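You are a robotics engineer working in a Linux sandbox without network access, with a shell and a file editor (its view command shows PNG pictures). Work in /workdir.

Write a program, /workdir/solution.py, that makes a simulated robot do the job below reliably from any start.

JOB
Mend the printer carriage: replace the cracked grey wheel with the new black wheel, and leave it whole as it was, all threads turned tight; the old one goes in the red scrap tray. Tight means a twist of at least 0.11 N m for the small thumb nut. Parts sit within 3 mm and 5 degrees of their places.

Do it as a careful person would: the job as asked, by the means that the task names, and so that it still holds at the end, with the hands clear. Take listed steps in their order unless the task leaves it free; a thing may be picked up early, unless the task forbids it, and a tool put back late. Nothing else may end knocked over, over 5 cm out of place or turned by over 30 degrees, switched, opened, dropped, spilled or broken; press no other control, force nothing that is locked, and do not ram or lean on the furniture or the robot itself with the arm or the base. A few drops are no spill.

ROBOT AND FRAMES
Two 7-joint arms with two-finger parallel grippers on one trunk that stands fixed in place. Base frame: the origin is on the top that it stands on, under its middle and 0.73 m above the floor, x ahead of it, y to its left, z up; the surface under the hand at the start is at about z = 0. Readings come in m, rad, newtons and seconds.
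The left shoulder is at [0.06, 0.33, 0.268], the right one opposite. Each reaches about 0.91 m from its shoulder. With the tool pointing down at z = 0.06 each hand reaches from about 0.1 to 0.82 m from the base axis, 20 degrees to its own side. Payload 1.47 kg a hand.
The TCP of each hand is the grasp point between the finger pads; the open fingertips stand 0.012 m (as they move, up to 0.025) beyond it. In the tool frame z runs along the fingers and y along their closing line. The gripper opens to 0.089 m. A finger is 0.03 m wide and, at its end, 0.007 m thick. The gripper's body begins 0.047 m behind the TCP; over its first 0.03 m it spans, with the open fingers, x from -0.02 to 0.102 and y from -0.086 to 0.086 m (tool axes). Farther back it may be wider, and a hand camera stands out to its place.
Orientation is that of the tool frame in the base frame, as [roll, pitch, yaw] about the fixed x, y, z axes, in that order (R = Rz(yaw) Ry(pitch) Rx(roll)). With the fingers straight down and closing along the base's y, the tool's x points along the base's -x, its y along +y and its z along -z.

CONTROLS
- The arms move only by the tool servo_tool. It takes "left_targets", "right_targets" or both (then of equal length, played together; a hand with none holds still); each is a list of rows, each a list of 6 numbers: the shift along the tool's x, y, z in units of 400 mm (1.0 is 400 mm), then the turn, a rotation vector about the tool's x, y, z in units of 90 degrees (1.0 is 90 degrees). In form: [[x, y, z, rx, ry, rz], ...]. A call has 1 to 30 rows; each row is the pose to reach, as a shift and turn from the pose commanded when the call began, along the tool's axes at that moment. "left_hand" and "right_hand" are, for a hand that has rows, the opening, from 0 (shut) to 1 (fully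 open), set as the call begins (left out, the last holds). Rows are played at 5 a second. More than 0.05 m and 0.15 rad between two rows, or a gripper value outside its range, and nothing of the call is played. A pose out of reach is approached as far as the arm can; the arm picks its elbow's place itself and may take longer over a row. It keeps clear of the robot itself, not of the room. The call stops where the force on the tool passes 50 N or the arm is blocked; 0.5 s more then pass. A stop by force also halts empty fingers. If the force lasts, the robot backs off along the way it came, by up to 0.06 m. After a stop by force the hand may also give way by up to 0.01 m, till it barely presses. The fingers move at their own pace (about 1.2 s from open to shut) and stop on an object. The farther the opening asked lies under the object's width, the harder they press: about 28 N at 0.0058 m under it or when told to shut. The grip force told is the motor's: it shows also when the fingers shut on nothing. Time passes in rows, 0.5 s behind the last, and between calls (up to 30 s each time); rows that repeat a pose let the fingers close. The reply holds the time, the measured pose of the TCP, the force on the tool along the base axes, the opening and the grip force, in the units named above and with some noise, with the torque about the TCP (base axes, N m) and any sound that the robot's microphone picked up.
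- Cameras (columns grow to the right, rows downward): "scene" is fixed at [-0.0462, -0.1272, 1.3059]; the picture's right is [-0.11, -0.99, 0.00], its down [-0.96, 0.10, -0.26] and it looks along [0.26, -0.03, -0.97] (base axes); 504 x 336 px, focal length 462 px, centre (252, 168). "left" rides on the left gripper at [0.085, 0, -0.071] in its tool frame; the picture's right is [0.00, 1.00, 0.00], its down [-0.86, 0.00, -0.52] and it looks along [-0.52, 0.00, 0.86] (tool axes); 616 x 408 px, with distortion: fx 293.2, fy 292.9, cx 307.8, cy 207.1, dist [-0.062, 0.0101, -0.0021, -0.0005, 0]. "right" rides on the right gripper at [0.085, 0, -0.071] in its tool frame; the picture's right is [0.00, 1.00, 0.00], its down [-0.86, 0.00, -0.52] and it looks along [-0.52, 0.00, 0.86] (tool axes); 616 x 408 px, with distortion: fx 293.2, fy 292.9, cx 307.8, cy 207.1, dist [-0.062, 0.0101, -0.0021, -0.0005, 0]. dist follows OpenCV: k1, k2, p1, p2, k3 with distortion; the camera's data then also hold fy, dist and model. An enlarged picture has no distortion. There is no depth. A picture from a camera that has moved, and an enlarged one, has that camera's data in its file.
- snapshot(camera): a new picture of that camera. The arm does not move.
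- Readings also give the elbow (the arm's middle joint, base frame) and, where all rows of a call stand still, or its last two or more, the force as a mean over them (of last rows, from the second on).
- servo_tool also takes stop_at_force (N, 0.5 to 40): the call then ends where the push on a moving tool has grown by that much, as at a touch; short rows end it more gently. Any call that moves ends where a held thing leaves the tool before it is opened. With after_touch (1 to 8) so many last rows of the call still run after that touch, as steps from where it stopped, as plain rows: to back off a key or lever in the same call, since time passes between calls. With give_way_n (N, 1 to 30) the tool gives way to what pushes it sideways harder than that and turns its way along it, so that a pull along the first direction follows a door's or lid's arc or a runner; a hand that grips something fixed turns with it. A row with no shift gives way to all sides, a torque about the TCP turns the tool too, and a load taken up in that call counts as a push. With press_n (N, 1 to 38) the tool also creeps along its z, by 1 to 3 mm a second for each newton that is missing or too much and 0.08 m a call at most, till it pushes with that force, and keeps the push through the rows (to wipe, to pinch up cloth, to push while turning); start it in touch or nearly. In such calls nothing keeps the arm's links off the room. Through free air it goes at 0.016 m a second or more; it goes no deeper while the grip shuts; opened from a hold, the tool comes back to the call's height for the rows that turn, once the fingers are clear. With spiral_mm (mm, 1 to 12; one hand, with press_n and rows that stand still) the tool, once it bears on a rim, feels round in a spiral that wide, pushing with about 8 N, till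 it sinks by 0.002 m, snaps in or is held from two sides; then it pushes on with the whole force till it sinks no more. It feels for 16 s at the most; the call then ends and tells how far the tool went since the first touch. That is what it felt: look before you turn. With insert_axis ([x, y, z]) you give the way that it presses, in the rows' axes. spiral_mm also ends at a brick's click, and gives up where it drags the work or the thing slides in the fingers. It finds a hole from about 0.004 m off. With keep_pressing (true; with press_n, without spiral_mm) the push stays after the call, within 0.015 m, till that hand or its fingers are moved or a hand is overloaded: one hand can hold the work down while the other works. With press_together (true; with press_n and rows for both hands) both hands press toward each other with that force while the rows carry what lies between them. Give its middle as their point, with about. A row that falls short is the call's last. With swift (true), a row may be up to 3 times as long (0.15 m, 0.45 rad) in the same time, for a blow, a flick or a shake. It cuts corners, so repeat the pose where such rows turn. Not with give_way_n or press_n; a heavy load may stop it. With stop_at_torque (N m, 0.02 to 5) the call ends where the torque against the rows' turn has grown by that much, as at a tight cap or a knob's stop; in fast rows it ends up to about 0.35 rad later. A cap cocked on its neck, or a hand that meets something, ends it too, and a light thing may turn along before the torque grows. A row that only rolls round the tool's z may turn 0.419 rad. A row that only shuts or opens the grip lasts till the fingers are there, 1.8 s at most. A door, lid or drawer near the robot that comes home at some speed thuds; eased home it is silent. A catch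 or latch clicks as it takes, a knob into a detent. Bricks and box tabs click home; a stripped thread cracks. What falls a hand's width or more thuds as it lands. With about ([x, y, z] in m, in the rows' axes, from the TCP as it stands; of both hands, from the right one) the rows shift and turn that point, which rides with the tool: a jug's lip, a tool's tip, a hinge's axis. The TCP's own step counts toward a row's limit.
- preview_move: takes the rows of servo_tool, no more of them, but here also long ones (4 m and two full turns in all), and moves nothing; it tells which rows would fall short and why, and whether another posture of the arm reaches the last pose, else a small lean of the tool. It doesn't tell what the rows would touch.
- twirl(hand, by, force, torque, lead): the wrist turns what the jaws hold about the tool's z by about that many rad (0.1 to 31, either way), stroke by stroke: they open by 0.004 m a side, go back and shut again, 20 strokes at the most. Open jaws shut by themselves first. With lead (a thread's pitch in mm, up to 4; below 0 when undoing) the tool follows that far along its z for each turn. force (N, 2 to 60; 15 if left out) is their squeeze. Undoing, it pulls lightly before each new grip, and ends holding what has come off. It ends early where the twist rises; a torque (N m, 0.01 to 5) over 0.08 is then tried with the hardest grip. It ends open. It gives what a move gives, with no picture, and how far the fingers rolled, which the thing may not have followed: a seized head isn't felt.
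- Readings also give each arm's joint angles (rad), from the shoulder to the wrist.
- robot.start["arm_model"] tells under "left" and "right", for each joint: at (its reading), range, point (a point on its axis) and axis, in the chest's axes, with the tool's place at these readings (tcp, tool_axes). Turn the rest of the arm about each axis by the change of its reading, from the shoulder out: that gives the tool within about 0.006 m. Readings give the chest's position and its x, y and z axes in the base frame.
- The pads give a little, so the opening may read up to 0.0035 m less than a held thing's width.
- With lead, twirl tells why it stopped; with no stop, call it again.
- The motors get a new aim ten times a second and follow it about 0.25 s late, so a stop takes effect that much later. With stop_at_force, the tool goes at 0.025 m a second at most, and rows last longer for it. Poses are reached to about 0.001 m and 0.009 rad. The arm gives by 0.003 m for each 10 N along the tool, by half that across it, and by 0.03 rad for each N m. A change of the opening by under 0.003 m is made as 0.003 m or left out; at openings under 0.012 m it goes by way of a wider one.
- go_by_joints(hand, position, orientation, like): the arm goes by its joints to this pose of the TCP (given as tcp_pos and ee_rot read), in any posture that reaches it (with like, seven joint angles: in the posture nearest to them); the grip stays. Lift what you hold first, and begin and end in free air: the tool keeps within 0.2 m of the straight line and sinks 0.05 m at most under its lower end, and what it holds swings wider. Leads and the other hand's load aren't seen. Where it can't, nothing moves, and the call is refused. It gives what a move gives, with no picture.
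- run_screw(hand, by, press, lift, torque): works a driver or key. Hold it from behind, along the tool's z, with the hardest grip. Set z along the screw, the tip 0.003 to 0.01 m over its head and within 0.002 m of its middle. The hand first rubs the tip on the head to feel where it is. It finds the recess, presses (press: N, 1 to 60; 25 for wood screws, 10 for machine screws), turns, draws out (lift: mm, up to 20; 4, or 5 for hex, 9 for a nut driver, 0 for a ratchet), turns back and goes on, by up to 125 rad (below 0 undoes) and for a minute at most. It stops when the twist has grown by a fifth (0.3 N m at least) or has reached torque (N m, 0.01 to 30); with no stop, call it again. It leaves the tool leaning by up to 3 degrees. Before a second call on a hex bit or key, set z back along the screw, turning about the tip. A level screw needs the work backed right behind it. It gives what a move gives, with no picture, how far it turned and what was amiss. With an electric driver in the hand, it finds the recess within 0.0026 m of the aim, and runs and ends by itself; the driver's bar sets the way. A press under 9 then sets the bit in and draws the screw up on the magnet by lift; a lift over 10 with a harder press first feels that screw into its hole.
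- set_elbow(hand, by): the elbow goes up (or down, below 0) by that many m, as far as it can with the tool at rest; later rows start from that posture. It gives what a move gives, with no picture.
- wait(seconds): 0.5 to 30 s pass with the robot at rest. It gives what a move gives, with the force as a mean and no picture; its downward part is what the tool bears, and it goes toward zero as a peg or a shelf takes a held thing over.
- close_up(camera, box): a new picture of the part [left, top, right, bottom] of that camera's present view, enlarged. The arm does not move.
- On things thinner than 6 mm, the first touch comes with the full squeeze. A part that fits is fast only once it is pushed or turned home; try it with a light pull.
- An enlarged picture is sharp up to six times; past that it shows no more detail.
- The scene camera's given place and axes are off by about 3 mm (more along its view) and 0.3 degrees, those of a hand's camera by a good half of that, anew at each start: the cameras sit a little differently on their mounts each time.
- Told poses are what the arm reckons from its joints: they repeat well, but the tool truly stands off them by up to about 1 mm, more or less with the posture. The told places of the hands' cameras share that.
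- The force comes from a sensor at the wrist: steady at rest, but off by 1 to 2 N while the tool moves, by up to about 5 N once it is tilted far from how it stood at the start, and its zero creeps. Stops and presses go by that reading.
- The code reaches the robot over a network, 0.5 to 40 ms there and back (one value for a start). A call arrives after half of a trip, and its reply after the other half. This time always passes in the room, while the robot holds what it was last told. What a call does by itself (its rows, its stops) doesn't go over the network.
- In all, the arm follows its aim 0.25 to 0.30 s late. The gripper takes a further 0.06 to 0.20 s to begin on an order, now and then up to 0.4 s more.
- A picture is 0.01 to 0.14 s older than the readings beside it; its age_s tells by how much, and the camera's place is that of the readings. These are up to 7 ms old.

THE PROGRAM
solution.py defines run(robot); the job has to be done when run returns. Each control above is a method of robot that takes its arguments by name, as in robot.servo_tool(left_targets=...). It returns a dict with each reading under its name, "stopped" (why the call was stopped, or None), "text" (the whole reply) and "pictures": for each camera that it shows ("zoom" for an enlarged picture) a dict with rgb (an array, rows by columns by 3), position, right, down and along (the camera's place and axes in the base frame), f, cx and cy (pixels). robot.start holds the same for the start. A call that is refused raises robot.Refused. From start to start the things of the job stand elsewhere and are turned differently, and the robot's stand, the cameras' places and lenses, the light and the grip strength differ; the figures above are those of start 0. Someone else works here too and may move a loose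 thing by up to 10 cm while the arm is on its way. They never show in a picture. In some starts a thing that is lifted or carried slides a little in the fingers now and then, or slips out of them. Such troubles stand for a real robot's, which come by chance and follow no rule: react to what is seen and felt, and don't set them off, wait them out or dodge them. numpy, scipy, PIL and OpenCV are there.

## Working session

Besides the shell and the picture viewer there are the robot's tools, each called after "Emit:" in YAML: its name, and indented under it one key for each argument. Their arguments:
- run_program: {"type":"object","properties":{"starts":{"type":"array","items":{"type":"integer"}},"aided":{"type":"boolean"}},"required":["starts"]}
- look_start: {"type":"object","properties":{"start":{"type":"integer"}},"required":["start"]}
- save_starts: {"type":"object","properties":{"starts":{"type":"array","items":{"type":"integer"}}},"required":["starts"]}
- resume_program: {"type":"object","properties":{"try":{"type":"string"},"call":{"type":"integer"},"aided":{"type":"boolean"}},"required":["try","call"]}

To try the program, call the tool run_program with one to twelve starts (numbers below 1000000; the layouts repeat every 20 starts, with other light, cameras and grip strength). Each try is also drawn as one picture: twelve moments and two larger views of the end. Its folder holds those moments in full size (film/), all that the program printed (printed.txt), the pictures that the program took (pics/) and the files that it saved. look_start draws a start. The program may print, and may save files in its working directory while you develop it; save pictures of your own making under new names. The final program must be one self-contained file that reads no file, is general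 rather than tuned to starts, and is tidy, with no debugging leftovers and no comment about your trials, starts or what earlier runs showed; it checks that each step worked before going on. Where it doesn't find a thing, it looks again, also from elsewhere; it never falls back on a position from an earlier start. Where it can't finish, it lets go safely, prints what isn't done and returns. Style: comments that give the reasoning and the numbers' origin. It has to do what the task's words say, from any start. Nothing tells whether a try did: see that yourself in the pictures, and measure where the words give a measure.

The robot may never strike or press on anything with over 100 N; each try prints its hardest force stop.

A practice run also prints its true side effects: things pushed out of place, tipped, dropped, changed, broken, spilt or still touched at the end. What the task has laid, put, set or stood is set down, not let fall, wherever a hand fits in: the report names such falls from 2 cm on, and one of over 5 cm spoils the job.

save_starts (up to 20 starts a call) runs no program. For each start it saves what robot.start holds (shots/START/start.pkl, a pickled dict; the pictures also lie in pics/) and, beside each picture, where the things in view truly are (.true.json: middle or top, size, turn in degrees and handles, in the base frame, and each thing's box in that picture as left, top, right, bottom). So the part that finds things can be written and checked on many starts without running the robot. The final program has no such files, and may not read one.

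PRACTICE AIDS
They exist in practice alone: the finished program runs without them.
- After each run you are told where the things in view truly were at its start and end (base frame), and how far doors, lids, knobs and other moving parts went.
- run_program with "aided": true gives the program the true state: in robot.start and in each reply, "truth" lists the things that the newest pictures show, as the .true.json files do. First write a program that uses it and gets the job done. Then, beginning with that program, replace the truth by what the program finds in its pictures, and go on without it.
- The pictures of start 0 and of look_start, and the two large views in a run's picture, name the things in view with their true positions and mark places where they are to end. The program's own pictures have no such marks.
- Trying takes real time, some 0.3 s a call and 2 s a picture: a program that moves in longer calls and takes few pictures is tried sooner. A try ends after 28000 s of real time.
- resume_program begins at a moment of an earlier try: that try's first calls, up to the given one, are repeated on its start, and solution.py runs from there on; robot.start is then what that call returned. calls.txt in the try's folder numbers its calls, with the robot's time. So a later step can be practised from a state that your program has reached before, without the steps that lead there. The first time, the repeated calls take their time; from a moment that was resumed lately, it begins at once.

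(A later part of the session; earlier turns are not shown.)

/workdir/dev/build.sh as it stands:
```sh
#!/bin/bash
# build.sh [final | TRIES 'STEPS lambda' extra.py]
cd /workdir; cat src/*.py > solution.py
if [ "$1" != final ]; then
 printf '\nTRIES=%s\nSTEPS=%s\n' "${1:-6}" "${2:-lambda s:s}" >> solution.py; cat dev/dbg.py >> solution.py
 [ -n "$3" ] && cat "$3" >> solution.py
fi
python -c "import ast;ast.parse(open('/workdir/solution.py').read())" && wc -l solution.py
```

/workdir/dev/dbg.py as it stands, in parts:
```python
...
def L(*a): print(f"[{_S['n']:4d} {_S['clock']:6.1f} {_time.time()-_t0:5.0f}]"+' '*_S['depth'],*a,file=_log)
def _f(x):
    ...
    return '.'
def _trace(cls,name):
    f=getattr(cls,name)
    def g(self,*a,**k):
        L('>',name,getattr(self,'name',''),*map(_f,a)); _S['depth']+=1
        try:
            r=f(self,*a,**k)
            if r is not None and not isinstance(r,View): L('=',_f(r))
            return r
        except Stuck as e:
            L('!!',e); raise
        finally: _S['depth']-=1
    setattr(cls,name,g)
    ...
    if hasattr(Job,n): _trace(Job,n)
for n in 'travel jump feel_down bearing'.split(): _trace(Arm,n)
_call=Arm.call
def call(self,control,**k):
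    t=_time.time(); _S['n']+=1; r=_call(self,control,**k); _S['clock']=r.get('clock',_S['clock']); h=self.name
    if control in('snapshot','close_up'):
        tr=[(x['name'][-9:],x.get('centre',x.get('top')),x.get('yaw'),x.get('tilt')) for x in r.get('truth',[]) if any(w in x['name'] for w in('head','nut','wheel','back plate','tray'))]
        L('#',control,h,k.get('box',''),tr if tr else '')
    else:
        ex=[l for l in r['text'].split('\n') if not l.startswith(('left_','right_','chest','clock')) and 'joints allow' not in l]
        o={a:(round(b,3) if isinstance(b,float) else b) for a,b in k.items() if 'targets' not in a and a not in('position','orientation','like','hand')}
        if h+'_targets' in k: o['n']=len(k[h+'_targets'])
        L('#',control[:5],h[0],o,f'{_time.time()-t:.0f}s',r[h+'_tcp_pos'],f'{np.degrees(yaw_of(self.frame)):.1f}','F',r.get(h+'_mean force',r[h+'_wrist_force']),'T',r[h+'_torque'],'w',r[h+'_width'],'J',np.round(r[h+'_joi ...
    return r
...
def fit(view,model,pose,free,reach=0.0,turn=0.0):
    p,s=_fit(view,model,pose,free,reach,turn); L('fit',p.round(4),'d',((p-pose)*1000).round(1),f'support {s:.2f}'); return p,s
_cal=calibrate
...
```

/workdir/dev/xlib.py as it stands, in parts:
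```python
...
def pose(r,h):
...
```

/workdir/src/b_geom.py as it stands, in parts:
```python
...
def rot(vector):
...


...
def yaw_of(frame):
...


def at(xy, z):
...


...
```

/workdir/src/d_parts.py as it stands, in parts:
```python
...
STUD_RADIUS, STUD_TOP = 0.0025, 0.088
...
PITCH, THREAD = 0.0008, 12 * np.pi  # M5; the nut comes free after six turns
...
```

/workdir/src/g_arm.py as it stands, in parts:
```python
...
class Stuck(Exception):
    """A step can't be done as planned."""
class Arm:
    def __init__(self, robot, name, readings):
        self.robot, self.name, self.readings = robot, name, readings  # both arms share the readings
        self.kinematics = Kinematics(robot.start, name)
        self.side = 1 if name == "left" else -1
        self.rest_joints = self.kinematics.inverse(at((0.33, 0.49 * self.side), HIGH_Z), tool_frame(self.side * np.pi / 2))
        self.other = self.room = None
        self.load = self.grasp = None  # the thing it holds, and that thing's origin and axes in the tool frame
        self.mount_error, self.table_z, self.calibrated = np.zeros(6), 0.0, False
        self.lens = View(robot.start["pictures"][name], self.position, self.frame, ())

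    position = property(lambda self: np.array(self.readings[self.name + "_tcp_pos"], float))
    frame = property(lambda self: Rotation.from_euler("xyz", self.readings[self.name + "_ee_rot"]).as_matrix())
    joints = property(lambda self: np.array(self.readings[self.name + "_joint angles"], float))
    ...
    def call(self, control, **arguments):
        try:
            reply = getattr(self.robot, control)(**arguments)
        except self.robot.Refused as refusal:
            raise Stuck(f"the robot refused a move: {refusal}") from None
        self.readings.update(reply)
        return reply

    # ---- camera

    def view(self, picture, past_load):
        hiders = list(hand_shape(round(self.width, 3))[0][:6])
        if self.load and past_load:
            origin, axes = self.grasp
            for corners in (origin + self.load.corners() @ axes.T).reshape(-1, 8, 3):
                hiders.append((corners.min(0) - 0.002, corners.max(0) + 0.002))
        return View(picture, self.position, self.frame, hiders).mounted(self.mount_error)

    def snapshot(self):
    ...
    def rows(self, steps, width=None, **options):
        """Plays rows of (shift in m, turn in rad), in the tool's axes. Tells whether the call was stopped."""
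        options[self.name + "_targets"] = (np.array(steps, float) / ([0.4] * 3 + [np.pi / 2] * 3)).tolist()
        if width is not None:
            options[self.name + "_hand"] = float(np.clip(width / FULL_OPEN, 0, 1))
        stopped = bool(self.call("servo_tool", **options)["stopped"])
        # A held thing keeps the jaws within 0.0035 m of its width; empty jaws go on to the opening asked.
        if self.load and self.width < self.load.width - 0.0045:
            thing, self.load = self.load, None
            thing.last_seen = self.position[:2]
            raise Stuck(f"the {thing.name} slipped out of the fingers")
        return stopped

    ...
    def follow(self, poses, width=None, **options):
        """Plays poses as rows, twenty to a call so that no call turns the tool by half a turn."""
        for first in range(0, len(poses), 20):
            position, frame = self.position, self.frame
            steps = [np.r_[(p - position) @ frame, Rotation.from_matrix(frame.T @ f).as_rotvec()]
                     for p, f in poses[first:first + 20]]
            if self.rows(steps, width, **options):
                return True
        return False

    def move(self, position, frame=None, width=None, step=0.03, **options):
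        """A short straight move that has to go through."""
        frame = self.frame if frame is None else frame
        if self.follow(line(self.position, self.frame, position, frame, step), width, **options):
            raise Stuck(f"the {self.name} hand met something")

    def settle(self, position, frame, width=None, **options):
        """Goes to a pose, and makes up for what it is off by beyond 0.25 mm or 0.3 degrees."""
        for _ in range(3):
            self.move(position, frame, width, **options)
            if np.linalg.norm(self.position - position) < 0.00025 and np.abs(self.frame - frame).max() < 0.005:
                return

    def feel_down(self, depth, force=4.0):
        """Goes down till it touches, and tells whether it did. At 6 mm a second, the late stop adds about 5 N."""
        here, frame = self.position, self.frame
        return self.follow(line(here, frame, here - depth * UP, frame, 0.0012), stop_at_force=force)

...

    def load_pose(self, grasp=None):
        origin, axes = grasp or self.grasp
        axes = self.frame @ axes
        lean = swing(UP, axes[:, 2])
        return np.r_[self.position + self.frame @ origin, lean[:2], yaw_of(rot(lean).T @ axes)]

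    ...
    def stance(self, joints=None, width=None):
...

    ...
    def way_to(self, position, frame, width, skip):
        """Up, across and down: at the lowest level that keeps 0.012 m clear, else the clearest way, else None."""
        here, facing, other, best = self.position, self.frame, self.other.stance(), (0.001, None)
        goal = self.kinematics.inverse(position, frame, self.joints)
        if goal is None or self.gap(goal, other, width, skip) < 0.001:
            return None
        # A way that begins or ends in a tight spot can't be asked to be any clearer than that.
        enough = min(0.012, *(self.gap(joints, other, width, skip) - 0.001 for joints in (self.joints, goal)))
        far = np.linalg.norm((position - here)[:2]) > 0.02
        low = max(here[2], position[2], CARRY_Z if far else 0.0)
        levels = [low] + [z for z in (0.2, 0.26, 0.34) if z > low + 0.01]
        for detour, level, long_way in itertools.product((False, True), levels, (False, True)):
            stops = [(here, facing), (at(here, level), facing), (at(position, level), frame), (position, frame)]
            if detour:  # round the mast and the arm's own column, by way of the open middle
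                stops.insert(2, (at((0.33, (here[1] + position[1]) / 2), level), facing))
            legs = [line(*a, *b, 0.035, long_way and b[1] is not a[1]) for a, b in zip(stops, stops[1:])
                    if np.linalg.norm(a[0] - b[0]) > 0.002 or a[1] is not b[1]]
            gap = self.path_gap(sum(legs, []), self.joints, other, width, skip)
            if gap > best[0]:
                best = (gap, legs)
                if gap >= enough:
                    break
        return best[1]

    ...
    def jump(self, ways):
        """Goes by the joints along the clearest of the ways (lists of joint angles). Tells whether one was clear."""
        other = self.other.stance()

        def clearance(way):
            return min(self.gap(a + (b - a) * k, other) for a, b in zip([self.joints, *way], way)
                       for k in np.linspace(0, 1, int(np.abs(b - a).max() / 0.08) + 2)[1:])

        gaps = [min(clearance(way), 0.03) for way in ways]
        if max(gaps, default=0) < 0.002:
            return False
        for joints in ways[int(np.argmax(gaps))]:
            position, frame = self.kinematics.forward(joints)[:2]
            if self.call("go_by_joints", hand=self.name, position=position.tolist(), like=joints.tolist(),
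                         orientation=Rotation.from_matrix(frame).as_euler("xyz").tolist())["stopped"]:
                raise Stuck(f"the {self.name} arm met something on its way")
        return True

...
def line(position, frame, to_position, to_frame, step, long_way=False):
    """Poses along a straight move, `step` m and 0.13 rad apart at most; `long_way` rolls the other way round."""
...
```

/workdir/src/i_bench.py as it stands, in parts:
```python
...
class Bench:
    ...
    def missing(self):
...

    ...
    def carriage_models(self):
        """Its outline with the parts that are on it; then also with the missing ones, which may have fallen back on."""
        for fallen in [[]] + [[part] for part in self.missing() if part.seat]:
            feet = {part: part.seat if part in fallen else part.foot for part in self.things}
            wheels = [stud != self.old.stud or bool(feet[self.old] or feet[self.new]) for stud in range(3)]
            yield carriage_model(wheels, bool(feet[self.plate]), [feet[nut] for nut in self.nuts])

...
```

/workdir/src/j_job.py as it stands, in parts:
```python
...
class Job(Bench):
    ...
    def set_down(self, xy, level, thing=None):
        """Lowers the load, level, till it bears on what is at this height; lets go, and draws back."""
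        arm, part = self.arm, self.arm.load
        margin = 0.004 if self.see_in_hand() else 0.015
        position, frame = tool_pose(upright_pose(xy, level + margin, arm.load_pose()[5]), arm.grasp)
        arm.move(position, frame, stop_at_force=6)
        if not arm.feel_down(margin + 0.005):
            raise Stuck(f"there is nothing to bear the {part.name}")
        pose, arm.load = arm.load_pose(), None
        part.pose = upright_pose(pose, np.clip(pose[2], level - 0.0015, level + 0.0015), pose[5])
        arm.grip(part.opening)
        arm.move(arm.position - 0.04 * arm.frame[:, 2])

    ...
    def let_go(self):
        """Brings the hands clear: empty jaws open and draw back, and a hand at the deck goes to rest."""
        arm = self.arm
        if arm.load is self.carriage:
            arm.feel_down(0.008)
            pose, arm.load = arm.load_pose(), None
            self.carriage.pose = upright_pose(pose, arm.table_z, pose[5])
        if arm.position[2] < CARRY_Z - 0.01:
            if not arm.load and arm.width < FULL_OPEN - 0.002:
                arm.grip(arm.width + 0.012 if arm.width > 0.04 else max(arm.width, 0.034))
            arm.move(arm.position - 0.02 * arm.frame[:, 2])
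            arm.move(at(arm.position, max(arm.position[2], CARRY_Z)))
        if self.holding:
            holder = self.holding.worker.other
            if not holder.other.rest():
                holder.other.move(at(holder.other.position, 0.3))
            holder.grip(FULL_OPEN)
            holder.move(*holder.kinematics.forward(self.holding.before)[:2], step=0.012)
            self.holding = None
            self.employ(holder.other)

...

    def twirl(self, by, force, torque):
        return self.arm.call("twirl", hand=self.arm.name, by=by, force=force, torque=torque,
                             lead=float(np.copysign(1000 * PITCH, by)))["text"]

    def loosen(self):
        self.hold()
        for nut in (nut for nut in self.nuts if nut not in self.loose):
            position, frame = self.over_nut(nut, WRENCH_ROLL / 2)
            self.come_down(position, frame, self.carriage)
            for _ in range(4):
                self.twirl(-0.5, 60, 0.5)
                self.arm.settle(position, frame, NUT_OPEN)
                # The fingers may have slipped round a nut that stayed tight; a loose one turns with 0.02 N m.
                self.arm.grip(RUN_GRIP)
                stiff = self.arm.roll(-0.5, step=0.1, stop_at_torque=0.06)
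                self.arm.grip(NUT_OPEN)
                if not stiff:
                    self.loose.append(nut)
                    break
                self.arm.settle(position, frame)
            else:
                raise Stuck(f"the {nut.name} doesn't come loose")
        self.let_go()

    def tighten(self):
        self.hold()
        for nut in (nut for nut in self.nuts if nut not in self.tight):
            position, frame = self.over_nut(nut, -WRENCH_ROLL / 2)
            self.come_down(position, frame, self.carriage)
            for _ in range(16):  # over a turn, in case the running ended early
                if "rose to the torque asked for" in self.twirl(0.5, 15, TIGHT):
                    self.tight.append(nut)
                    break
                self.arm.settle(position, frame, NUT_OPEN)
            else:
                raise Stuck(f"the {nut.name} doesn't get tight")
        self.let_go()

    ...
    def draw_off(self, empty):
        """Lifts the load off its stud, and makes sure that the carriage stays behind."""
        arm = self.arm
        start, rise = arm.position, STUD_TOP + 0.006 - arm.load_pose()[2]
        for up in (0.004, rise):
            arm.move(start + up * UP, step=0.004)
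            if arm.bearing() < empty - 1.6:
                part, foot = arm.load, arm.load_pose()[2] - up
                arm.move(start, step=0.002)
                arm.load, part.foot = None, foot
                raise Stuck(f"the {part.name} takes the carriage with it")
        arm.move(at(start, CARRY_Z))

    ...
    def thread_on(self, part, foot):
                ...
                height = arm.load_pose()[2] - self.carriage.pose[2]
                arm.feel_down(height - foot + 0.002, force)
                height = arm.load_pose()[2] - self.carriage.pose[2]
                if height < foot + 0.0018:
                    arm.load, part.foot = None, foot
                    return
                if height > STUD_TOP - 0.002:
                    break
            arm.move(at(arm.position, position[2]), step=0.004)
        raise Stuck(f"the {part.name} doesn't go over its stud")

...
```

```bash
cd /workdir; cat > dev/ed.py <<'EOF'
import os
os.chdir('/workdir')
def sub(path, old, new):
    path='src/'+[f for f in os.listdir('src') if f.startswith(path)][0] if len(path)==1 else path
    s=open(path).read(); assert s.count(old)==1,(path,old,s.count(old)); open(path,'w').write(s.replace(old,new))
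EOF
python - <<'EOF'
exec(open('/workdir/dev/ed.py').read())
sub('g','''self.frame, ())

''','''self.frame, ())
        self.aim = self.position, self.frame  # the commanded pose, which rows count from

''')
sub('g','''        self.readings.update(reply)
        return reply
''','''        self.readings.update(reply)
        return reply

    def aimed(self, position, frame, stopped):
        """Keeps track of the commanded pose.

        The joints move in steps, which scatter the tool by 0.3 mm round its aim; making up for each reading would
        double that. So a reading only pulls the reckoned aim a little, unless it is far off or the call was stopped.
        """
        shift, turn = self.position - position, Rotation.from_matrix(self.frame @ frame.T).as_rotvec()
        share = 1.0 if stopped or np.linalg.norm(shift) > 0.0015 or np.linalg.norm(turn) > 0.02 else 0.3
        self.aim = position + share * shift, rot(share * turn) @ frame
''')
sub('g','''        stopped = bool(self.call("servo_tool", **options)["stopped"])
''','''        stopped, (position, frame) = bool(self.call("servo_tool", **options)["stopped"]), self.aim
        if np.any(steps):
            self.aimed(position + frame @ steps[-1][:3], frame @ rot(steps[-1][3:]), stopped)
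''')
sub('g','''            position, frame = self.position, self.frame
            steps =''','''            position, frame = self.aim
            steps =''')
sub('g','''        frame = self.frame if frame is None else frame
        if self.follow(line(self.position, self.frame, position, frame, step), width, **options):
            raise Stuck(f"the {self.name} hand met something")
''','''        frame = self.aim[1] if frame is None else frame
        if self.follow(line(*self.aim, position, frame, step), width, **options):
            raise Stuck(f"the {self.name} hand met something")

    def shift(self, by, **options):
        self.move(self.aim[0] + by, **options)
''')
sub('g','''makes up for what it is off by beyond 0.25 mm or 0.3 degrees."""''','''again if it is off by more than the joints' steps account for."""''')
sub('g','''< 0.00025 and np.abs(self.frame - frame).max() < 0.005:''','''< 0.0008 and np.abs(self.frame - frame).max() < 0.009:''')
sub('g','''        here, frame = self.position, self.frame
        return self.follow(''','''        here, frame = self.aim
        return self.follow(''')
sub('g','''        here, facing, other, best = self.position, self.frame, self.other.stance(), (0.001, None)''','''        (here, facing), other, best = self.aim, self.other.stance(), (0.001, None)''')
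sub('g','''            if self.call("go_by_joints", hand=self.name, position=position.tolist(), like=joints.tolist(),
                         orientation=Rotation.from_matrix(frame).as_euler("xyz").tolist())["stopped"]:
                raise''','''            stopped = self.call("go_by_joints", hand=self.name, position=position.tolist(), like=joints.tolist(),
                                orientation=Rotation.from_matrix(frame).as_euler("xyz").tolist())["stopped"]
            self.aimed(position, frame, stopped)
            if stopped:
                raise''')
sub('g','''    def load_pose(self''','''    def twirl(self, by, force, torque):
        """Turns the nut between the jaws by one short stroke, with the hardest grip if it is stiff."""
        reply = self.call("twirl", hand=self.name, by=by, force=force, torque=torque, lead=float(np.copysign(1000 * PITCH, by)))
        self.aim = self.position, self.frame
        return reply["text"]

    def load_pose(self''')
sub('j','''    def twirl(self, by, force, torque):
        return self.arm.call("twirl", hand=self.arm.name, by=by, force=force, torque=torque,
                             lead=float(np.copysign(1000 * PITCH, by)))["text"]

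''','')
sub('j','self.twirl(-0.5','self.arm.twirl(-0.5')
sub('j','in self.twirl(0.5','in self.arm.twirl(0.5')
sub('j','arm.move(arm.position - 0.04 * arm.frame[:, 2])','arm.shift(-0.04 * arm.frame[:, 2])')
sub('j','arm.move(arm.position - 0.02 * arm.frame[:, 2])','arm.shift(-0.02 * arm.frame[:, 2])')
sub('j','start, rise = arm.position, STUD_TOP','start, rise = arm.aim[0], STUD_TOP')
sub('j','''            arm.move(at(arm.position, position[2]), step=0.004)''','''            arm.move(position, frame, step=0.004)''')
sub('i','for part in self.missing() if part.seat]:','for part in self.missing() if part.seat and part.last_seen is not None]:')
s=open('dev/dbg.py').read()
s=s.replace("""tr=[(x['name'][-9:],x.get('centre',x.get('top')),x.get('yaw'),x.get('tilt')) for x in r.get('truth',[]) if any(w in x['name'] for w in('head','nut','wheel','back plate','tray'))]
        L('#',control,h,k.get('box',''),tr if tr else '')""","""tr=[(x['name'].split()[-1][:2] if 'grey' not in x['name'] else 'GW')+' '+','.join(str(round(v*1000)) for v in x.get('centre',x.get('top')))+f"/{x.get('yaw',0):.0f}"+(f"/t{x['tilt']}" if x.get('tilt') else '') for x in r.get('truth',[]) if any(w in x['name'] for w in('head','nut','wheel','back plate','tray'))]
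        L('@',control[:4],h[0],' '.join(tr))""")
s=s.replace("""L('#',control[:5],h[0],o,f'{_time.time()-t:.0f}s',r[h+'_tcp_pos'],f'{np.degrees(yaw_of(self.frame)):.1f}','F',r.get(h+'_mean force',r[h+'_wrist_force']),'T',r[h+'_torque'],'w',r[h+'_width'],'J',np.round(r[h+'_joint angles'],2),' '.join(ex)[:400])""",
"""c=lambda v,m=1,d=1:','.join(f'{x*m:.{d}f}' for x in v)
        L('#',control[:2],h[0],' '.join(f'{a.split("_")[-1]}={b}' for a,b in o.items()),'P',c(r[h+'_tcp_pos'],1000),f'{np.degrees(yaw_of(self.frame)):.0f}','F',c(r.get(h+'_mean force',r[h+'_wrist_force'])),'T',r[h+'_torque'][2],'w',r[h+'_width'],' '.join(ex)[:300],'|J',c(r[h+'_joint angles'],1,2))""")
s=s.replace("""L('fit',p.round(4),'d',((p-pose)*1000).round(1),f'support {s:.2f}')""","""L('fit',','.join(f'{x*1000:.1f}' for x in p[:3]),f'{np.degrees(p[5]):.1f}','d',','.join(f'{x*1000:.1f}' for x in p-pose),f's {s:.2f}')""")
s=s.replace("""print(f"[{_S['n']:4d} {_S['clock']:6.1f} {_time.time()-_t0:5.0f}]\"""","""print(f"{_S['n']} {_S['clock']:.0f} {_time.time()-_t0:.0f}|\"""")
s=s.replace("def _trace(cls,name):","def _trace(cls,name,m='>'):").replace("L('>',name","L(m,name").replace("L('=',_f(r))","L('=' if m=='>' else '~',_f(r))").replace("for n in 'travel jump feel_down bearing'.split(): _trace(Arm,n)","for n in 'travel jump'.split(): _trace(Arm,n,'~')")
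open('dev/dbg.py','w').write(s)
EOF
cat > dev/lg.py <<'EOF'
"""lg.py run start [from to] [-v]: compact log view"""
import sys,glob,re
a=[x for x in sys.argv[1:] if not x.startswith('-')]; fl=''.join(x for x in sys.argv[1:] if x.startswith('-'))
f=glob.glob(f'/workdir/runs/{int(a[0]):03d}_start{a[1]}/log.txt')[0]
lo,hi=(int(a[2]),int(a[3])) if len(a)>2 else (0,10**9)
for l in open(f):
    m=re.match(r'(\d+) (\d+) (\d+)\|( *)(.*)',l)
    if not m: print(l.rstrip()); continue
    n,t,r,ind,x=m.groups()
    if not lo<=int(n)<=hi or x.startswith('~'): continue
    if 'v' not in fl and not (len(ind)<=1 and x.startswith('>') or x.startswith(('!!','shade','plans','calib'))): continue
    if 'j' not in fl: x=x.split('|J')[0]
    if 't' not in fl and x.startswith('@'): continue
    if 'v' in fl and x.startswith(('> see ','= (','> come_down','> approach','> find ')) and 'a' not in fl: continue
    print(n if 'v' in fl else f'{n} {t} {r}',x[:230])
EOF
dev/build.sh 2
```

```text
2047 solution.py
```

Emit:
run_program:
  starts: [0,2,9,10]
  aided: true

```text
start 0: the program ran to its end; ended at 740 s after 420 calls; force stops 0; side effects: none; picture: runs/018_start0/film.png
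truly, at the start (base frame, m): print head middle [0.306, -0.086, 0.044], turned -32.0 degrees; black wheel middle [0.097, 0.053, 0.005], turned -124.0 degrees; black wheel middle [0.3, -0.044, 0.059], turned -32.0 degrees; black wheel middle [0.347, -0.073, 0.059], turned -32.0 degrees; back plate middle [0.312, -0.077, 0.07], turned -32.0 degrees; small thumb nut middle [0.3, -0.095, 0.084], turned -32.0 degrees; small thumb nut middle [0.3, -0.044, 0.084], turned -32.0 degrees; small thumb nut middle [0.347, -0.073, 0.084], turned -32.0 degrees; cracked grey wheel middle [0.3, -0.095, 0.059], turned -32.0 degrees; red scrap tray top [0.302, -0.234, 0.004], turned 37.0 degrees; leaflet middle [0.562, -0.246, 0.133], turned -100.0 degrees; brown flat box left lid wing middle [0.506, -0.598, 0.002], turned to 0.0 degrees (shut 90.0, open 0.0); brown flat box left back ear middle [0.395, -0.588, 0.002], turned to 0.0 degrees (shut 90.0, open 0.0); resin pawn middle [0.37, 0.27, 0.022], turned 180.0 degrees; resin bishop middle [0.445, 0.27, 0.028], turned 180.0 degrees; corner post middle [0.305, 0.295, 0.035], turned -90.0 degrees
truly, at the end (base frame, m): print head middle [0.311, -0.085, 0.044], turned 5.0 degrees; black wheel middle [0.311, -0.096, 0.059], turned -124.0 degrees; black wheel middle [0.28, -0.056, 0.059], turned 5.0 degrees; black wheel middle [0.335, -0.05, 0.059], turned 5.0 degrees; back plate middle [0.31, -0.074, 0.07], turned 6.0 degrees; small thumb nut middle [0.444, -0.245, 0.007], turned -42.0 degrees; small thumb nut middle [0.382, -0.139, 0.007], turned -9.0 degrees; small thumb nut middle [0.22, -0.1, 0.007], turned -141.0 degrees; cracked grey wheel middle [0.302, -0.235, 0.009], turned -57.0 degrees; red scrap tray top [0.302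, -0.234, 0.004], turned 37.0 degrees; corner post middle [0.305, 0.36, 0.035], turned 0.0 degrees; mold base middle [0.37, 0.53, 0.049], turned -90.0 degrees; top frame middle [0.23, 0.53, 0.016], turned -90.0 degrees; corner post middle [0.24, 0.36, 0.035], turned 90.0 degrees; brown flat box left side middle [0.283, -0.588, 0.002], turned to 0.0 degrees (shut 90.0, open 0.0); leaflet middle [0.589, 0.53, 0.133], turned -90.0 degrees
truly, parts that move: brown flat box left lid wing turns from 90 (shut) to 0 (open) degrees: 0 at the start, 0 to 0 on the way, 0 at the end; brown flat box left back ear turns from 90 (shut) to 0 (open) degrees: 0 at the start, 0 to 0 on the way, 0 at the end; brown flat box left side turns from 90 (shut) to 0 (open) degrees: 0 at the start, 0 to 0 on the way, 0 at the end; brown flat box lid turns from 90 (shut) to 0 (open) degrees: 0 at the start, 0 to 0 on the way, 0 at the end; brown flat box back wall turns from 90 (shut) to 0 (open) degrees: -0 at the start, -0 to -0 on the way, -0 at the end; brown flat box left front ear turns from 90 (shut) to 0 (open) degrees: -0 at the start, -0 to -0 on the way, -0 at the end
Mishap: the thumb nut 1 slipped out of the fingers.
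Mishap: the fingers didn't shut on the black wheel.
Mishap: the right hand can't get at the thumb nut 1.
Mishap: the right hand can't get at the thumb nut 1.
Not done: put on the thumb nut 1; put on the thumb nut 2; put on the thumb nut 3; turn the nuts tight; put the carriage back in its place; see that the cracked wheel is in the tray.
calls 420 clock 739.5 real 1357

start 2: the program ran to its end; ended at 1077 s after 562 calls; force stops 0; side effects: none; picture: runs/018_start2/film.png
truly, at the start (base frame, m): print head middle [0.552, -0.031, 0.044], turned 169.0 degrees; black wheel middle [0.396, -0.046, 0.005], turned 87.0 degrees; black wheel middle [0.573, -0.068, 0.059], turned 169.0 degrees; black wheel middle [0.518, -0.057, 0.059], turned 169.0 degrees; back plate middle [0.55, -0.042, 0.07], turned 169.0 degrees; small thumb nut middle [0.554, -0.02, 0.084], turned 169.0 degrees; small thumb nut middle [0.573, -0.068, 0.084], turned 169.0 degrees; small thumb nut middle [0.518, -0.057, 0.084], turned 169.0 degrees; cracked grey wheel middle [0.554, -0.02, 0.059], turned 169.0 degrees; red scrap tray top [0.272, 0.004, 0.004], turned -1.0 degrees; leaflet middle [0.369, -0.258, 0.133], turned 176.0 degrees; red scrap tray middle [0.272, 0.004, 0.012], turned -1.0 degrees
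truly, at the end (base frame, m): print head middle [0.548, -0.031, 0.044], turned 173.0 degrees; black wheel middle [0.55, -0.02, 0.059], turned 49.0 degrees; black wheel middle [0.572, -0.066, 0.059], turned 174.0 degrees; black wheel middle [0.517, -0.059, 0.059], turned 173.0 degrees; back plate middle [0.547, -0.041, 0.07], turned 173.0 degrees; small thumb nut middle [0.549, -0.02, 0.084], turned -157.0 degrees; small thumb nut middle [0.572, -0.066, 0.084], turned -118.0 degrees; small thumb nut middle [0.517, -0.06, 0.084], turned -49.0 degrees; cracked grey wheel middle [0.271, 0.002, 0.009], turned -142.0 degrees; red scrap tray top [0.272, 0.004, 0.004], turned -1.0 degrees; leaflet middle [0.369, -0.258, 0.133], turned 176.0 degrees
truly, parts that move: brown flat box left side turns from 90 (shut) to 0 (open) degrees: 0 at the start, 0 to 0 on the way, 0 at the end; brown flat box left back ear turns from 90 (shut) to 0 (open) degrees: 0 at the start, 0 to 0 on the way, 0 at the end; brown flat box left front ear turns from 90 (shut) to 0 (open) degrees: -0 at the start, -0 to -0 on the way, -0 at the end; brown flat box left lid wing turns from 90 (shut) to 0 (open) degrees: 0 at the start, 0 to 0 on the way, 0 at the end
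The new wheel is on, the nuts are tight, and the old wheel is in the tray.
calls 562 clock 1076.8 real 2633

start 9: the program ran to its end; ended at 1171 s after 628 calls; force stops 0; side effects: none; picture: runs/018_start9/film.png
truly, at the start (base frame, m): print head middle [0.381, -0.098, 0.044], turned -160.0 degrees; black wheel middle [0.392, 0.041, 0.005], turned -126.0 degrees; spacer middle [0.418, -0.118, 0.05], turned -160.0 degrees; black wheel middle [0.418, -0.118, 0.059], turned -160.0 degrees; spacer middle [0.365, -0.137, 0.05], turned -160.0 degrees; black wheel middle [0.365, -0.137, 0.059], turned -160.0 degrees; back plate middle [0.385, -0.108, 0.07], turned -160.0 degrees; small thumb nut middle [0.377, -0.087, 0.084], turned -160.0 degrees; small thumb nut middle [0.418, -0.118, 0.084], turned -160.0 degrees; small thumb nut middle [0.365, -0.137, 0.084], turned -160.0 degrees; cracked grey wheel middle [0.377, -0.087, 0.059], turned -160.0 degrees; red scrap tray top [0.24, -0.087, 0.004], turned -179.0 degrees; leaflet middle [0.571, 0.011, 0.133], turned -92.0 degrees; brown flat box left back ear middle [0.395, -0.488, 0.002], turned to 0.0 degrees (shut 90.0, open 0.0); brown flat box left lid wing middle [0.506, -0.498, 0.002], turned to 0.0 degrees (shut 90.0, open 0.0); brown flat box left side middle [0.283, -0.488, 0.002], turned to 0.0 degrees (shut 90.0, open 0.0)
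truly, at the end (base frame, m): print head middle [0.382, -0.098, 0.044], turned -161.0 degrees; black wheel middle [0.379, -0.088, 0.059], turned -158.0 degrees; black wheel middle [0.419, -0.119, 0.059], turned -160.0 degrees; black wheel middle [0.367, -0.138, 0.059], turned -160.0 degrees; back plate middle [0.386, -0.108, 0.07], turned -160.0 degrees; small thumb nut middle [0.379, -0.088, 0.084], turned -69.0 degrees; small thumb nut middle [0.419, -0.119, 0.084], turned -73.0 degrees; small thumb nut middle [0.366, -0.138, 0.084], turned -41.0 degrees; cracked grey wheel middle [0.24, -0.088, 0.009], turned -122.0 degrees; red scrap tray top [0.24, -0.087, 0.004], turned -179.0 degrees; corner post middle [0.305, 0.46, 0.035], turned 0.0 degrees; corner post middle [0.24, 0.46, 0.035], turned 90.0 degrees; corner post middle [0.305, 0.395, 0.035], turned -90.0 degrees; corner post middle [0.24, 0.395, 0.035], turned -90.0 degrees; brown flat box left side middle [0.283, -0.488, 0.002], turned to 0.0 degrees (shut 90.0, open 0.0); brown flat box left back ear middle [0.395, -0.488, 0.002], turned to 0.0 degrees (shut 90.0, open 0.0)
truly, parts that move: brown flat box left back ear turns from 90 (shut) to 0 (open) degrees: 0 at the start, 0 to 0 on the way, 0 at the end; brown flat box left lid wing turns from 90 (shut) to 0 (open) degrees: 0 at the start, 0 to 0 on the way, 0 at the end; brown flat box left side turns from 90 (shut) to 0 (open) degrees: 0 at the start, 0 to 0 on the way, 0 at the end; brown flat box back wall turns from 90 (shut) to 0 (open) degrees: -0 at the start, -0 to -0 on the way, -0 at the end; brown flat box left front ear turns from 90 (shut) to 0 (open) degrees: -0 at the start, -0 to -0 on the way, -0 at the end
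Mishap: the black wheel isn't down on its seat.
The new wheel is on, the nuts are tight, and the old wheel is in the tray.
calls 628 clock 1171.1 real 2862

start 10: the program ran to its end; ended at 114 s after 52 calls; force stops 0; side effects: none; picture: runs/018_start10/film.png
truly, at the start (base frame, m): print head middle [0.204, -0.25, 0.044], turned -171.0 degrees; black wheel middle [0.153, 0.046, 0.005], turned 164.0 degrees; black wheel middle [0.237, -0.278, 0.059], turned -171.0 degrees; black wheel middle [0.182, -0.286, 0.059], turned -171.0 degrees; back plate middle [0.206, -0.261, 0.07], turned -171.0 degrees; small thumb nut middle [0.203, -0.24, 0.084], turned -171.0 degrees; small thumb nut middle [0.237, -0.278, 0.084], turned -171.0 degrees; small thumb nut middle [0.182, -0.286, 0.084], turned -171.0 degrees; cracked grey wheel middle [0.203, -0.24, 0.059], turned -171.0 degrees; red scrap tray top [0.237, -0.093, 0.004], turned -67.0 degrees; leaflet middle [0.511, -0.258, 0.133], turned -102.0 degrees; red scrap tray middle [0.237, -0.093, 0.012], turned -67.0 degrees; brown flat box left back ear middle [0.345, -0.638, 0.002], turned to 0.0 degrees (shut 90.0, open 0.0); brown flat box left side middle [0.233, -0.638, 0.002], turned to 0.0 degrees (shut 90.0, open 0.0); brown flat box left lid wing middle [0.456, -0.648, 0.002], turned to 0.0 degrees (shut 90.0, open 0.0); resin bishop middle [0.395, 0.22, 0.028], turned 180.0 degrees
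truly, at the end (base frame, m): print head middle [0.204, -0.25, 0.044], turned -171.0 degrees; black wheel middle [0.153, 0.046, 0.005], turned 164.0 degrees; black wheel middle [0.237, -0.278, 0.059], turned -171.0 degrees; black wheel middle [0.182, -0.286, 0.059], turned -171.0 degrees; back plate middle [0.206, -0.261, 0.07], turned -171.0 degrees; small thumb nut middle [0.203, -0.24, 0.084], turned -171.0 degrees; small thumb nut middle [0.237, -0.278, 0.084], turned -171.0 degrees; small thumb nut middle [0.182, -0.286, 0.084], turned -171.0 degrees; cracked grey wheel middle [0.203, -0.24, 0.059], turned -171.0 degrees; red scrap tray top [0.237, -0.093, 0.004], turned -67.0 degrees; leaflet middle [0.539, 0.48, 0.133], turned -90.0 degrees; mold base middle [0.32, 0.48, 0.049], turned -90.0 degrees; top frame middle [0.18, 0.48, 0.016], turned -90.0 degrees; corner post middle [0.255, 0.31, 0.035], turned 0.0 degrees; brown flat box left back ear middle [0.345, -0.638, 0.002], turned to 0.0 degrees (shut 90.0, open 0.0); resin rook middle [0.375, 0.295, 0.025], turned 180.0 degrees
truly, parts that move: brown flat box left back ear turns from 90 (shut) to 0 (open) degrees: 0 at the start, 0 to 0 on the way, 0 at the end; brown flat box left side turns from 90 (shut) to 0 (open) degrees: 0 at the start, 0 to 0 on the way, 0 at the end; brown flat box left lid wing turns from 90 (shut) to 0 (open) degrees: 0 at the start, 0 to 0 on the way, 0 at the end; brown flat box left front ear turns from 90 (shut) to 0 (open) degrees: -0 at the start, -0 to -0 on the way, -0 at the end; brown flat box back wall turns from 90 (shut) to 0 (open) degrees: -0 at the start, -0 to -0 on the way, -0 at the end
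Mishap: there is no place where both hands get at the carriage.
Mishap: there is no place where both hands get at the carriage.
Not done: break the nuts loose; take off the thumb nut 1; take off the thumb nut 2; take off the thumb nut 3; take off the back plate; tell the cracked wheel from the others; scrap the cracked wheel; put on the black wheel; put on the back plate; put on the thumb nut 1; put on the thumb nut 2; put on the thumb nut 3; turn the nuts tight; put the carriage back in its place; see that the cracked wheel is in the tray.
calls 52 clock 114.0 real 148
```

```bash
cd /workdir; python dev/lg.py 18 0 | cut -c1-150; grep -n "@ clos" runs/018_start0/log.txt | grep -o "^[0-9]*:[0-9]*\|he [-0-9,/t]*" | paste - - | awk '{if($3!=p)printf "%s %s; ",$1,$3; p=$3}'
```

```text
0 0 0 > find_all 
44 48 54 > loosen 
47 52 61 plans [ 0.298 -0.097  0.     0.     0.     5.721] [('r', 0, 42, 10), ('r', 0, 42, 10), ('r', 0, 42, 10), ('r', 0, 42, 10), ('r', 0, 42, 10), 
64 77 81 calib [ 2.2  -1.22 -0.08 -0.85 -4.69 -0.79] [ 0.2996 -0.0948 -0.0001  0.0038 -0.0037  5.7191]
129 184 456 > take_off  thumb nut 1
164 273 680 !! the thumb nut 1 slipped out of the fingers
164 273 680 !! the thumb nut 1 slipped out of the fingers
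164 273 680 !! the thumb nut 1 slipped out of the fingers
164 273 680 > let_go 
167 276 681 > take_off  thumb nut 1
182 291 695 > take_off  thumb nut 2
221 389 935 > take_off  thumb nut 3
261 482 1130 > take_off  back plate
282 511 1159 > pick_out_old 
286 514 1162 shade 1.16
286 514 1162 shade 0.2
286 514 1162 shade 0.18
286 514 1162 > scrap 
312 548 1197 > put_on  black wheel
323 577 1215 !! the fingers didn't shut on the black wheel
323 577 1215 !! the fingers didn't shut on the black wheel
323 577 1215 !! the fingers didn't shut on the black wheel
323 577 1215 !! the fingers didn't shut on the black wheel
323 577 1215 > let_go 
326 581 1217 > put_on  black wheel
390 691 1309 > put_on  back plate
418 726 1342 > put_on  thumb nut 1
418 726 1345 !! the right hand can't get at the thumb nut 1
418 726 1345 !! the right hand can't get at the thumb nut 1
418 726 1345 !! the right hand can't get at the thumb nut 1
418 726 1345 !! the right hand can't get at the thumb nut 1
418 726 1345 > let_go 
418 726 1345 > put_on  thumb nut 1
418 726 1349 !! the right hand can't get at the thumb nut 1
418 726 1349 !! the right hand can't get at the thumb nut 1
418 726 1349 !! the right hand can't get at the thumb nut 1
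418 726 1349 !! the right hand can't get at the thumb nut 1
418 726 1349 > let_go 
418 726 1349 > let_go 
52:40 306,-86,44/-32; 160:79 306,-87,44/-31; 311:170 302,-86,44/-12; 399:217 309,-81,44/1; 467:257 311,-84,44/6; 574:305 310,-85,44/5; 838:417 311,-85,44/5; 
```

```bash
cd /workdir; ls; wc -l src/*; cat dev/build.sh; cat dev/dbg.py; cat dev/lg.py; cat dev/ed.py
```

```text
dev
pics
runs
shots
solution.py
src
start0
    13 src/a_head.py
   125 src/b_geom.py
   121 src/c_room.py
    77 src/d_parts.py
   287 src/e_survey.py
   210 src/f_fit.py
   291 src/g_arm.py
   105 src/h_plan.py
   241 src/i_bench.py
   508 src/j_job.py
  1978 total
#!/bin/bash
# build.sh [final | TRIES 'STEPS lambda' extra.py]
cd /workdir; cat src/*.py > solution.py
if [ "$1" != final ]; then
 printf '\nTRIES=%s\nSTEPS=%s\n' "${1:-6}" "${2:-lambda s:s}" >> solution.py; cat dev/dbg.py >> solution.py
 [ -n "$3" ] && cat "$3" >> solution.py
fi
python -c "import ast;ast.parse(open('/workdir/solution.py').read())" && wc -l solution.py

# ======== development wrapper ========
import time as _time, traceback as _tb
_log=open('log.txt','w',buffering=1); _t0=_time.time(); _S={'clock':0,'n':0,'depth':0,'truth':None}
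np.set_printoptions(suppress=True,linewidth=200,precision=4)
def L(*a): print(f"{_S['n']} {_S['clock']:.0f} {_time.time()-_t0:.0f}|"+' '*_S['depth'],*a,file=_log)
def _f(x):
    if isinstance(x,(Thing,Arm)): return x.name
    if isinstance(x,np.ndarray): return str(x.round(4)) if x.ndim==1 else f'<yaw {np.degrees(yaw_of(x)):.0f} z {x[:,2].round(2)}>' if x.shape==(3,3) else '<arr>'
    if isinstance(x,(float,np.floating)): return f'{x:.4f}'
    if isinstance(x,tuple): return '('+', '.join(map(_f,x))+')'
    if isinstance(x,list): return f'<{len(x)}>'
    if isinstance(x,(int,str,bool,np.bool_)) or x is None: return str(x)[:20]
    return '.'
def _trace(cls,name,m='>'):
    f=getattr(cls,name)
    def g(self,*a,**k):
        L(m,name,getattr(self,'name',''),*map(_f,a)); _S['depth']+=1
        try:
            r=f(self,*a,**k)
            if r is not None and not isinstance(r,View): L('=' if m=='>' else '~',_f(r))
            return r
        except Stuck as e:
            L('!!',e); raise
        finally: _S['depth']-=1
    setattr(cls,name,g)
for n in 'find_all survey try_places find see see_on_stud see_in_hand approach come_down calibrate grab pick_up fetch set_down park shift go_home make_room hold let_go loosen tighten run_nut unscrew screw_down draw_off lift_off take_off pick_out_old in_tray scrap thread_on put_on'.split():
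    if hasattr(Job,n): _trace(Job,n)
for n in 'travel jump'.split(): _trace(Arm,n,'~')
_call=Arm.call
def call(self,control,**k):
    t=_time.time(); _S['n']+=1; r=_call(self,control,**k); _S['clock']=r.get('clock',_S['clock']); h=self.name
    if control in('snapshot','close_up'):
        tr=[(x['name'].split()[-1][:2] if 'grey' not in x['name'] else 'GW')+' '+','.join(str(round(v*1000)) for v in x.get('centre',x.get('top')))+f"/{x.get('yaw',0):.0f}"+(f"/t{x['tilt']}" if x.get('tilt') else '') for x in r.get('truth',[]) if any(w in x['name'] for w in('head','nut','wheel','back plate','tray'))]
        L('@',control[:4],h[0],' '.join(tr))
    else:
        ex=[l for l in r['text'].split('\n') if not l.startswith(('left_','right_','chest','clock')) and 'joints allow' not in l]
        o={a:(round(b,3) if isinstance(b,float) else b) for a,b in k.items() if 'targets' not in a and a not in('position','orientation','like','hand')}
        if h+'_targets' in k: o['n']=len(k[h+'_targets'])
        c=lambda v,m=1,d=1:','.join(f'{x*m:.{d}f}' for x in v)
        L('#',control[:2],h[0],' '.join(f'{a.split("_")[-1]}={b}' for a,b in o.items()),'P',c(r[h+'_tcp_pos'],1000),f'{np.degrees(yaw_of(self.frame)):.0f}','F',c(r.get(h+'_mean force',r[h+'_wrist_force'])),'T',r[h+'_torque'][2],'w',r[h+'_width'],' '.join(ex)[:300],'|J',c(r[h+'_joint angles'],1,2))
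    return r
Arm.call=call
_fit=fit
def fit(view,model,pose,free,reach=0.0,turn=0.0):
    p,s=_fit(view,model,pose,free,reach,turn); L('fit',','.join(f'{x*1000:.1f}' for x in p[:3]),f'{np.degrees(p[5]):.1f}','d',','.join(f'{x*1000:.1f}' for x in p-pose),f's {s:.2f}'); return p,s
_cal=calibrate
def calibrate(v,m,p):
    e,q=_cal(v,m,p); L('calib',(e*1000).round(2),q.round(4)); return e,q
_ts=tyre_shade
def tyre_shade(v,p):
    s=_ts(v,p); L('shade',round(s,2)); return s
_plans=Job.plans
def plans(self,pose):
    P=_plans(self,pose); L('plans',pose.round(3),[(p.worker.name[0],p.side,int(np.degrees(p.slope)+.5),round(float(p.gap)*1000)) for p in P[:8]]); return P
Job.plans=plans
_att=Job.attempt
def attempt(self,step,tries=TRIES): return _att(self,step,tries)
Job.attempt=attempt
_steps=Job.steps
Job.steps=lambda self:STEPS(_steps(self))
_run=run
def run(robot):
    try: _run(robot)
    except Exception: L(_tb.format_exc()); print(_tb.format_exc()[-500:])
    print(f"calls {_S['n']} clock {_S['clock']} real {_time.time()-_t0:.0f}")
"""lg.py run start [from to] [-v]: compact log view"""
import sys,glob,re
a=[x for x in sys.argv[1:] if not x.startswith('-')]; fl=''.join(x for x in sys.argv[1:] if x.startswith('-'))
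f=glob.glob(f'/workdir/runs/{int(a[0]):03d}_start{a[1]}/log.txt')[0]
lo,hi=(int(a[2]),int(a[3])) if len(a)>2 else (0,10**9)
for l in open(f):
    m=re.match(r'(\d+) (\d+) (\d+)\|( *)(.*)',l)
    if not m: print(l.rstrip()); continue
    n,t,r,ind,x=m.groups()
    if not lo<=int(n)<=hi or x.startswith('~'): continue
    if 'v' not in fl and not (len(ind)<=1 and x.startswith('>') or x.startswith(('!!','shade','plans','calib'))): continue
    if 'j' not in fl: x=x.split('|J')[0]
    if 't' not in fl and x.startswith('@'): continue
    if 'v' in fl and x.startswith(('> see ','= (','> come_down','> approach','> find ')) and 'a' not in fl: continue
    print(n if 'v' in fl else f'{n} {t} {r}',x[:230])
import os
os.chdir('/workdir')
def sub(path, old, new):
    path='src/'+[f for f in os.listdir('src') if f.startswith(path)][0] if len(path)==1 else path
    s=open(path).read(); assert s.count(old)==1,(path,old,s.count(old)); open(path,'w').write(s.replace(old,new))
```

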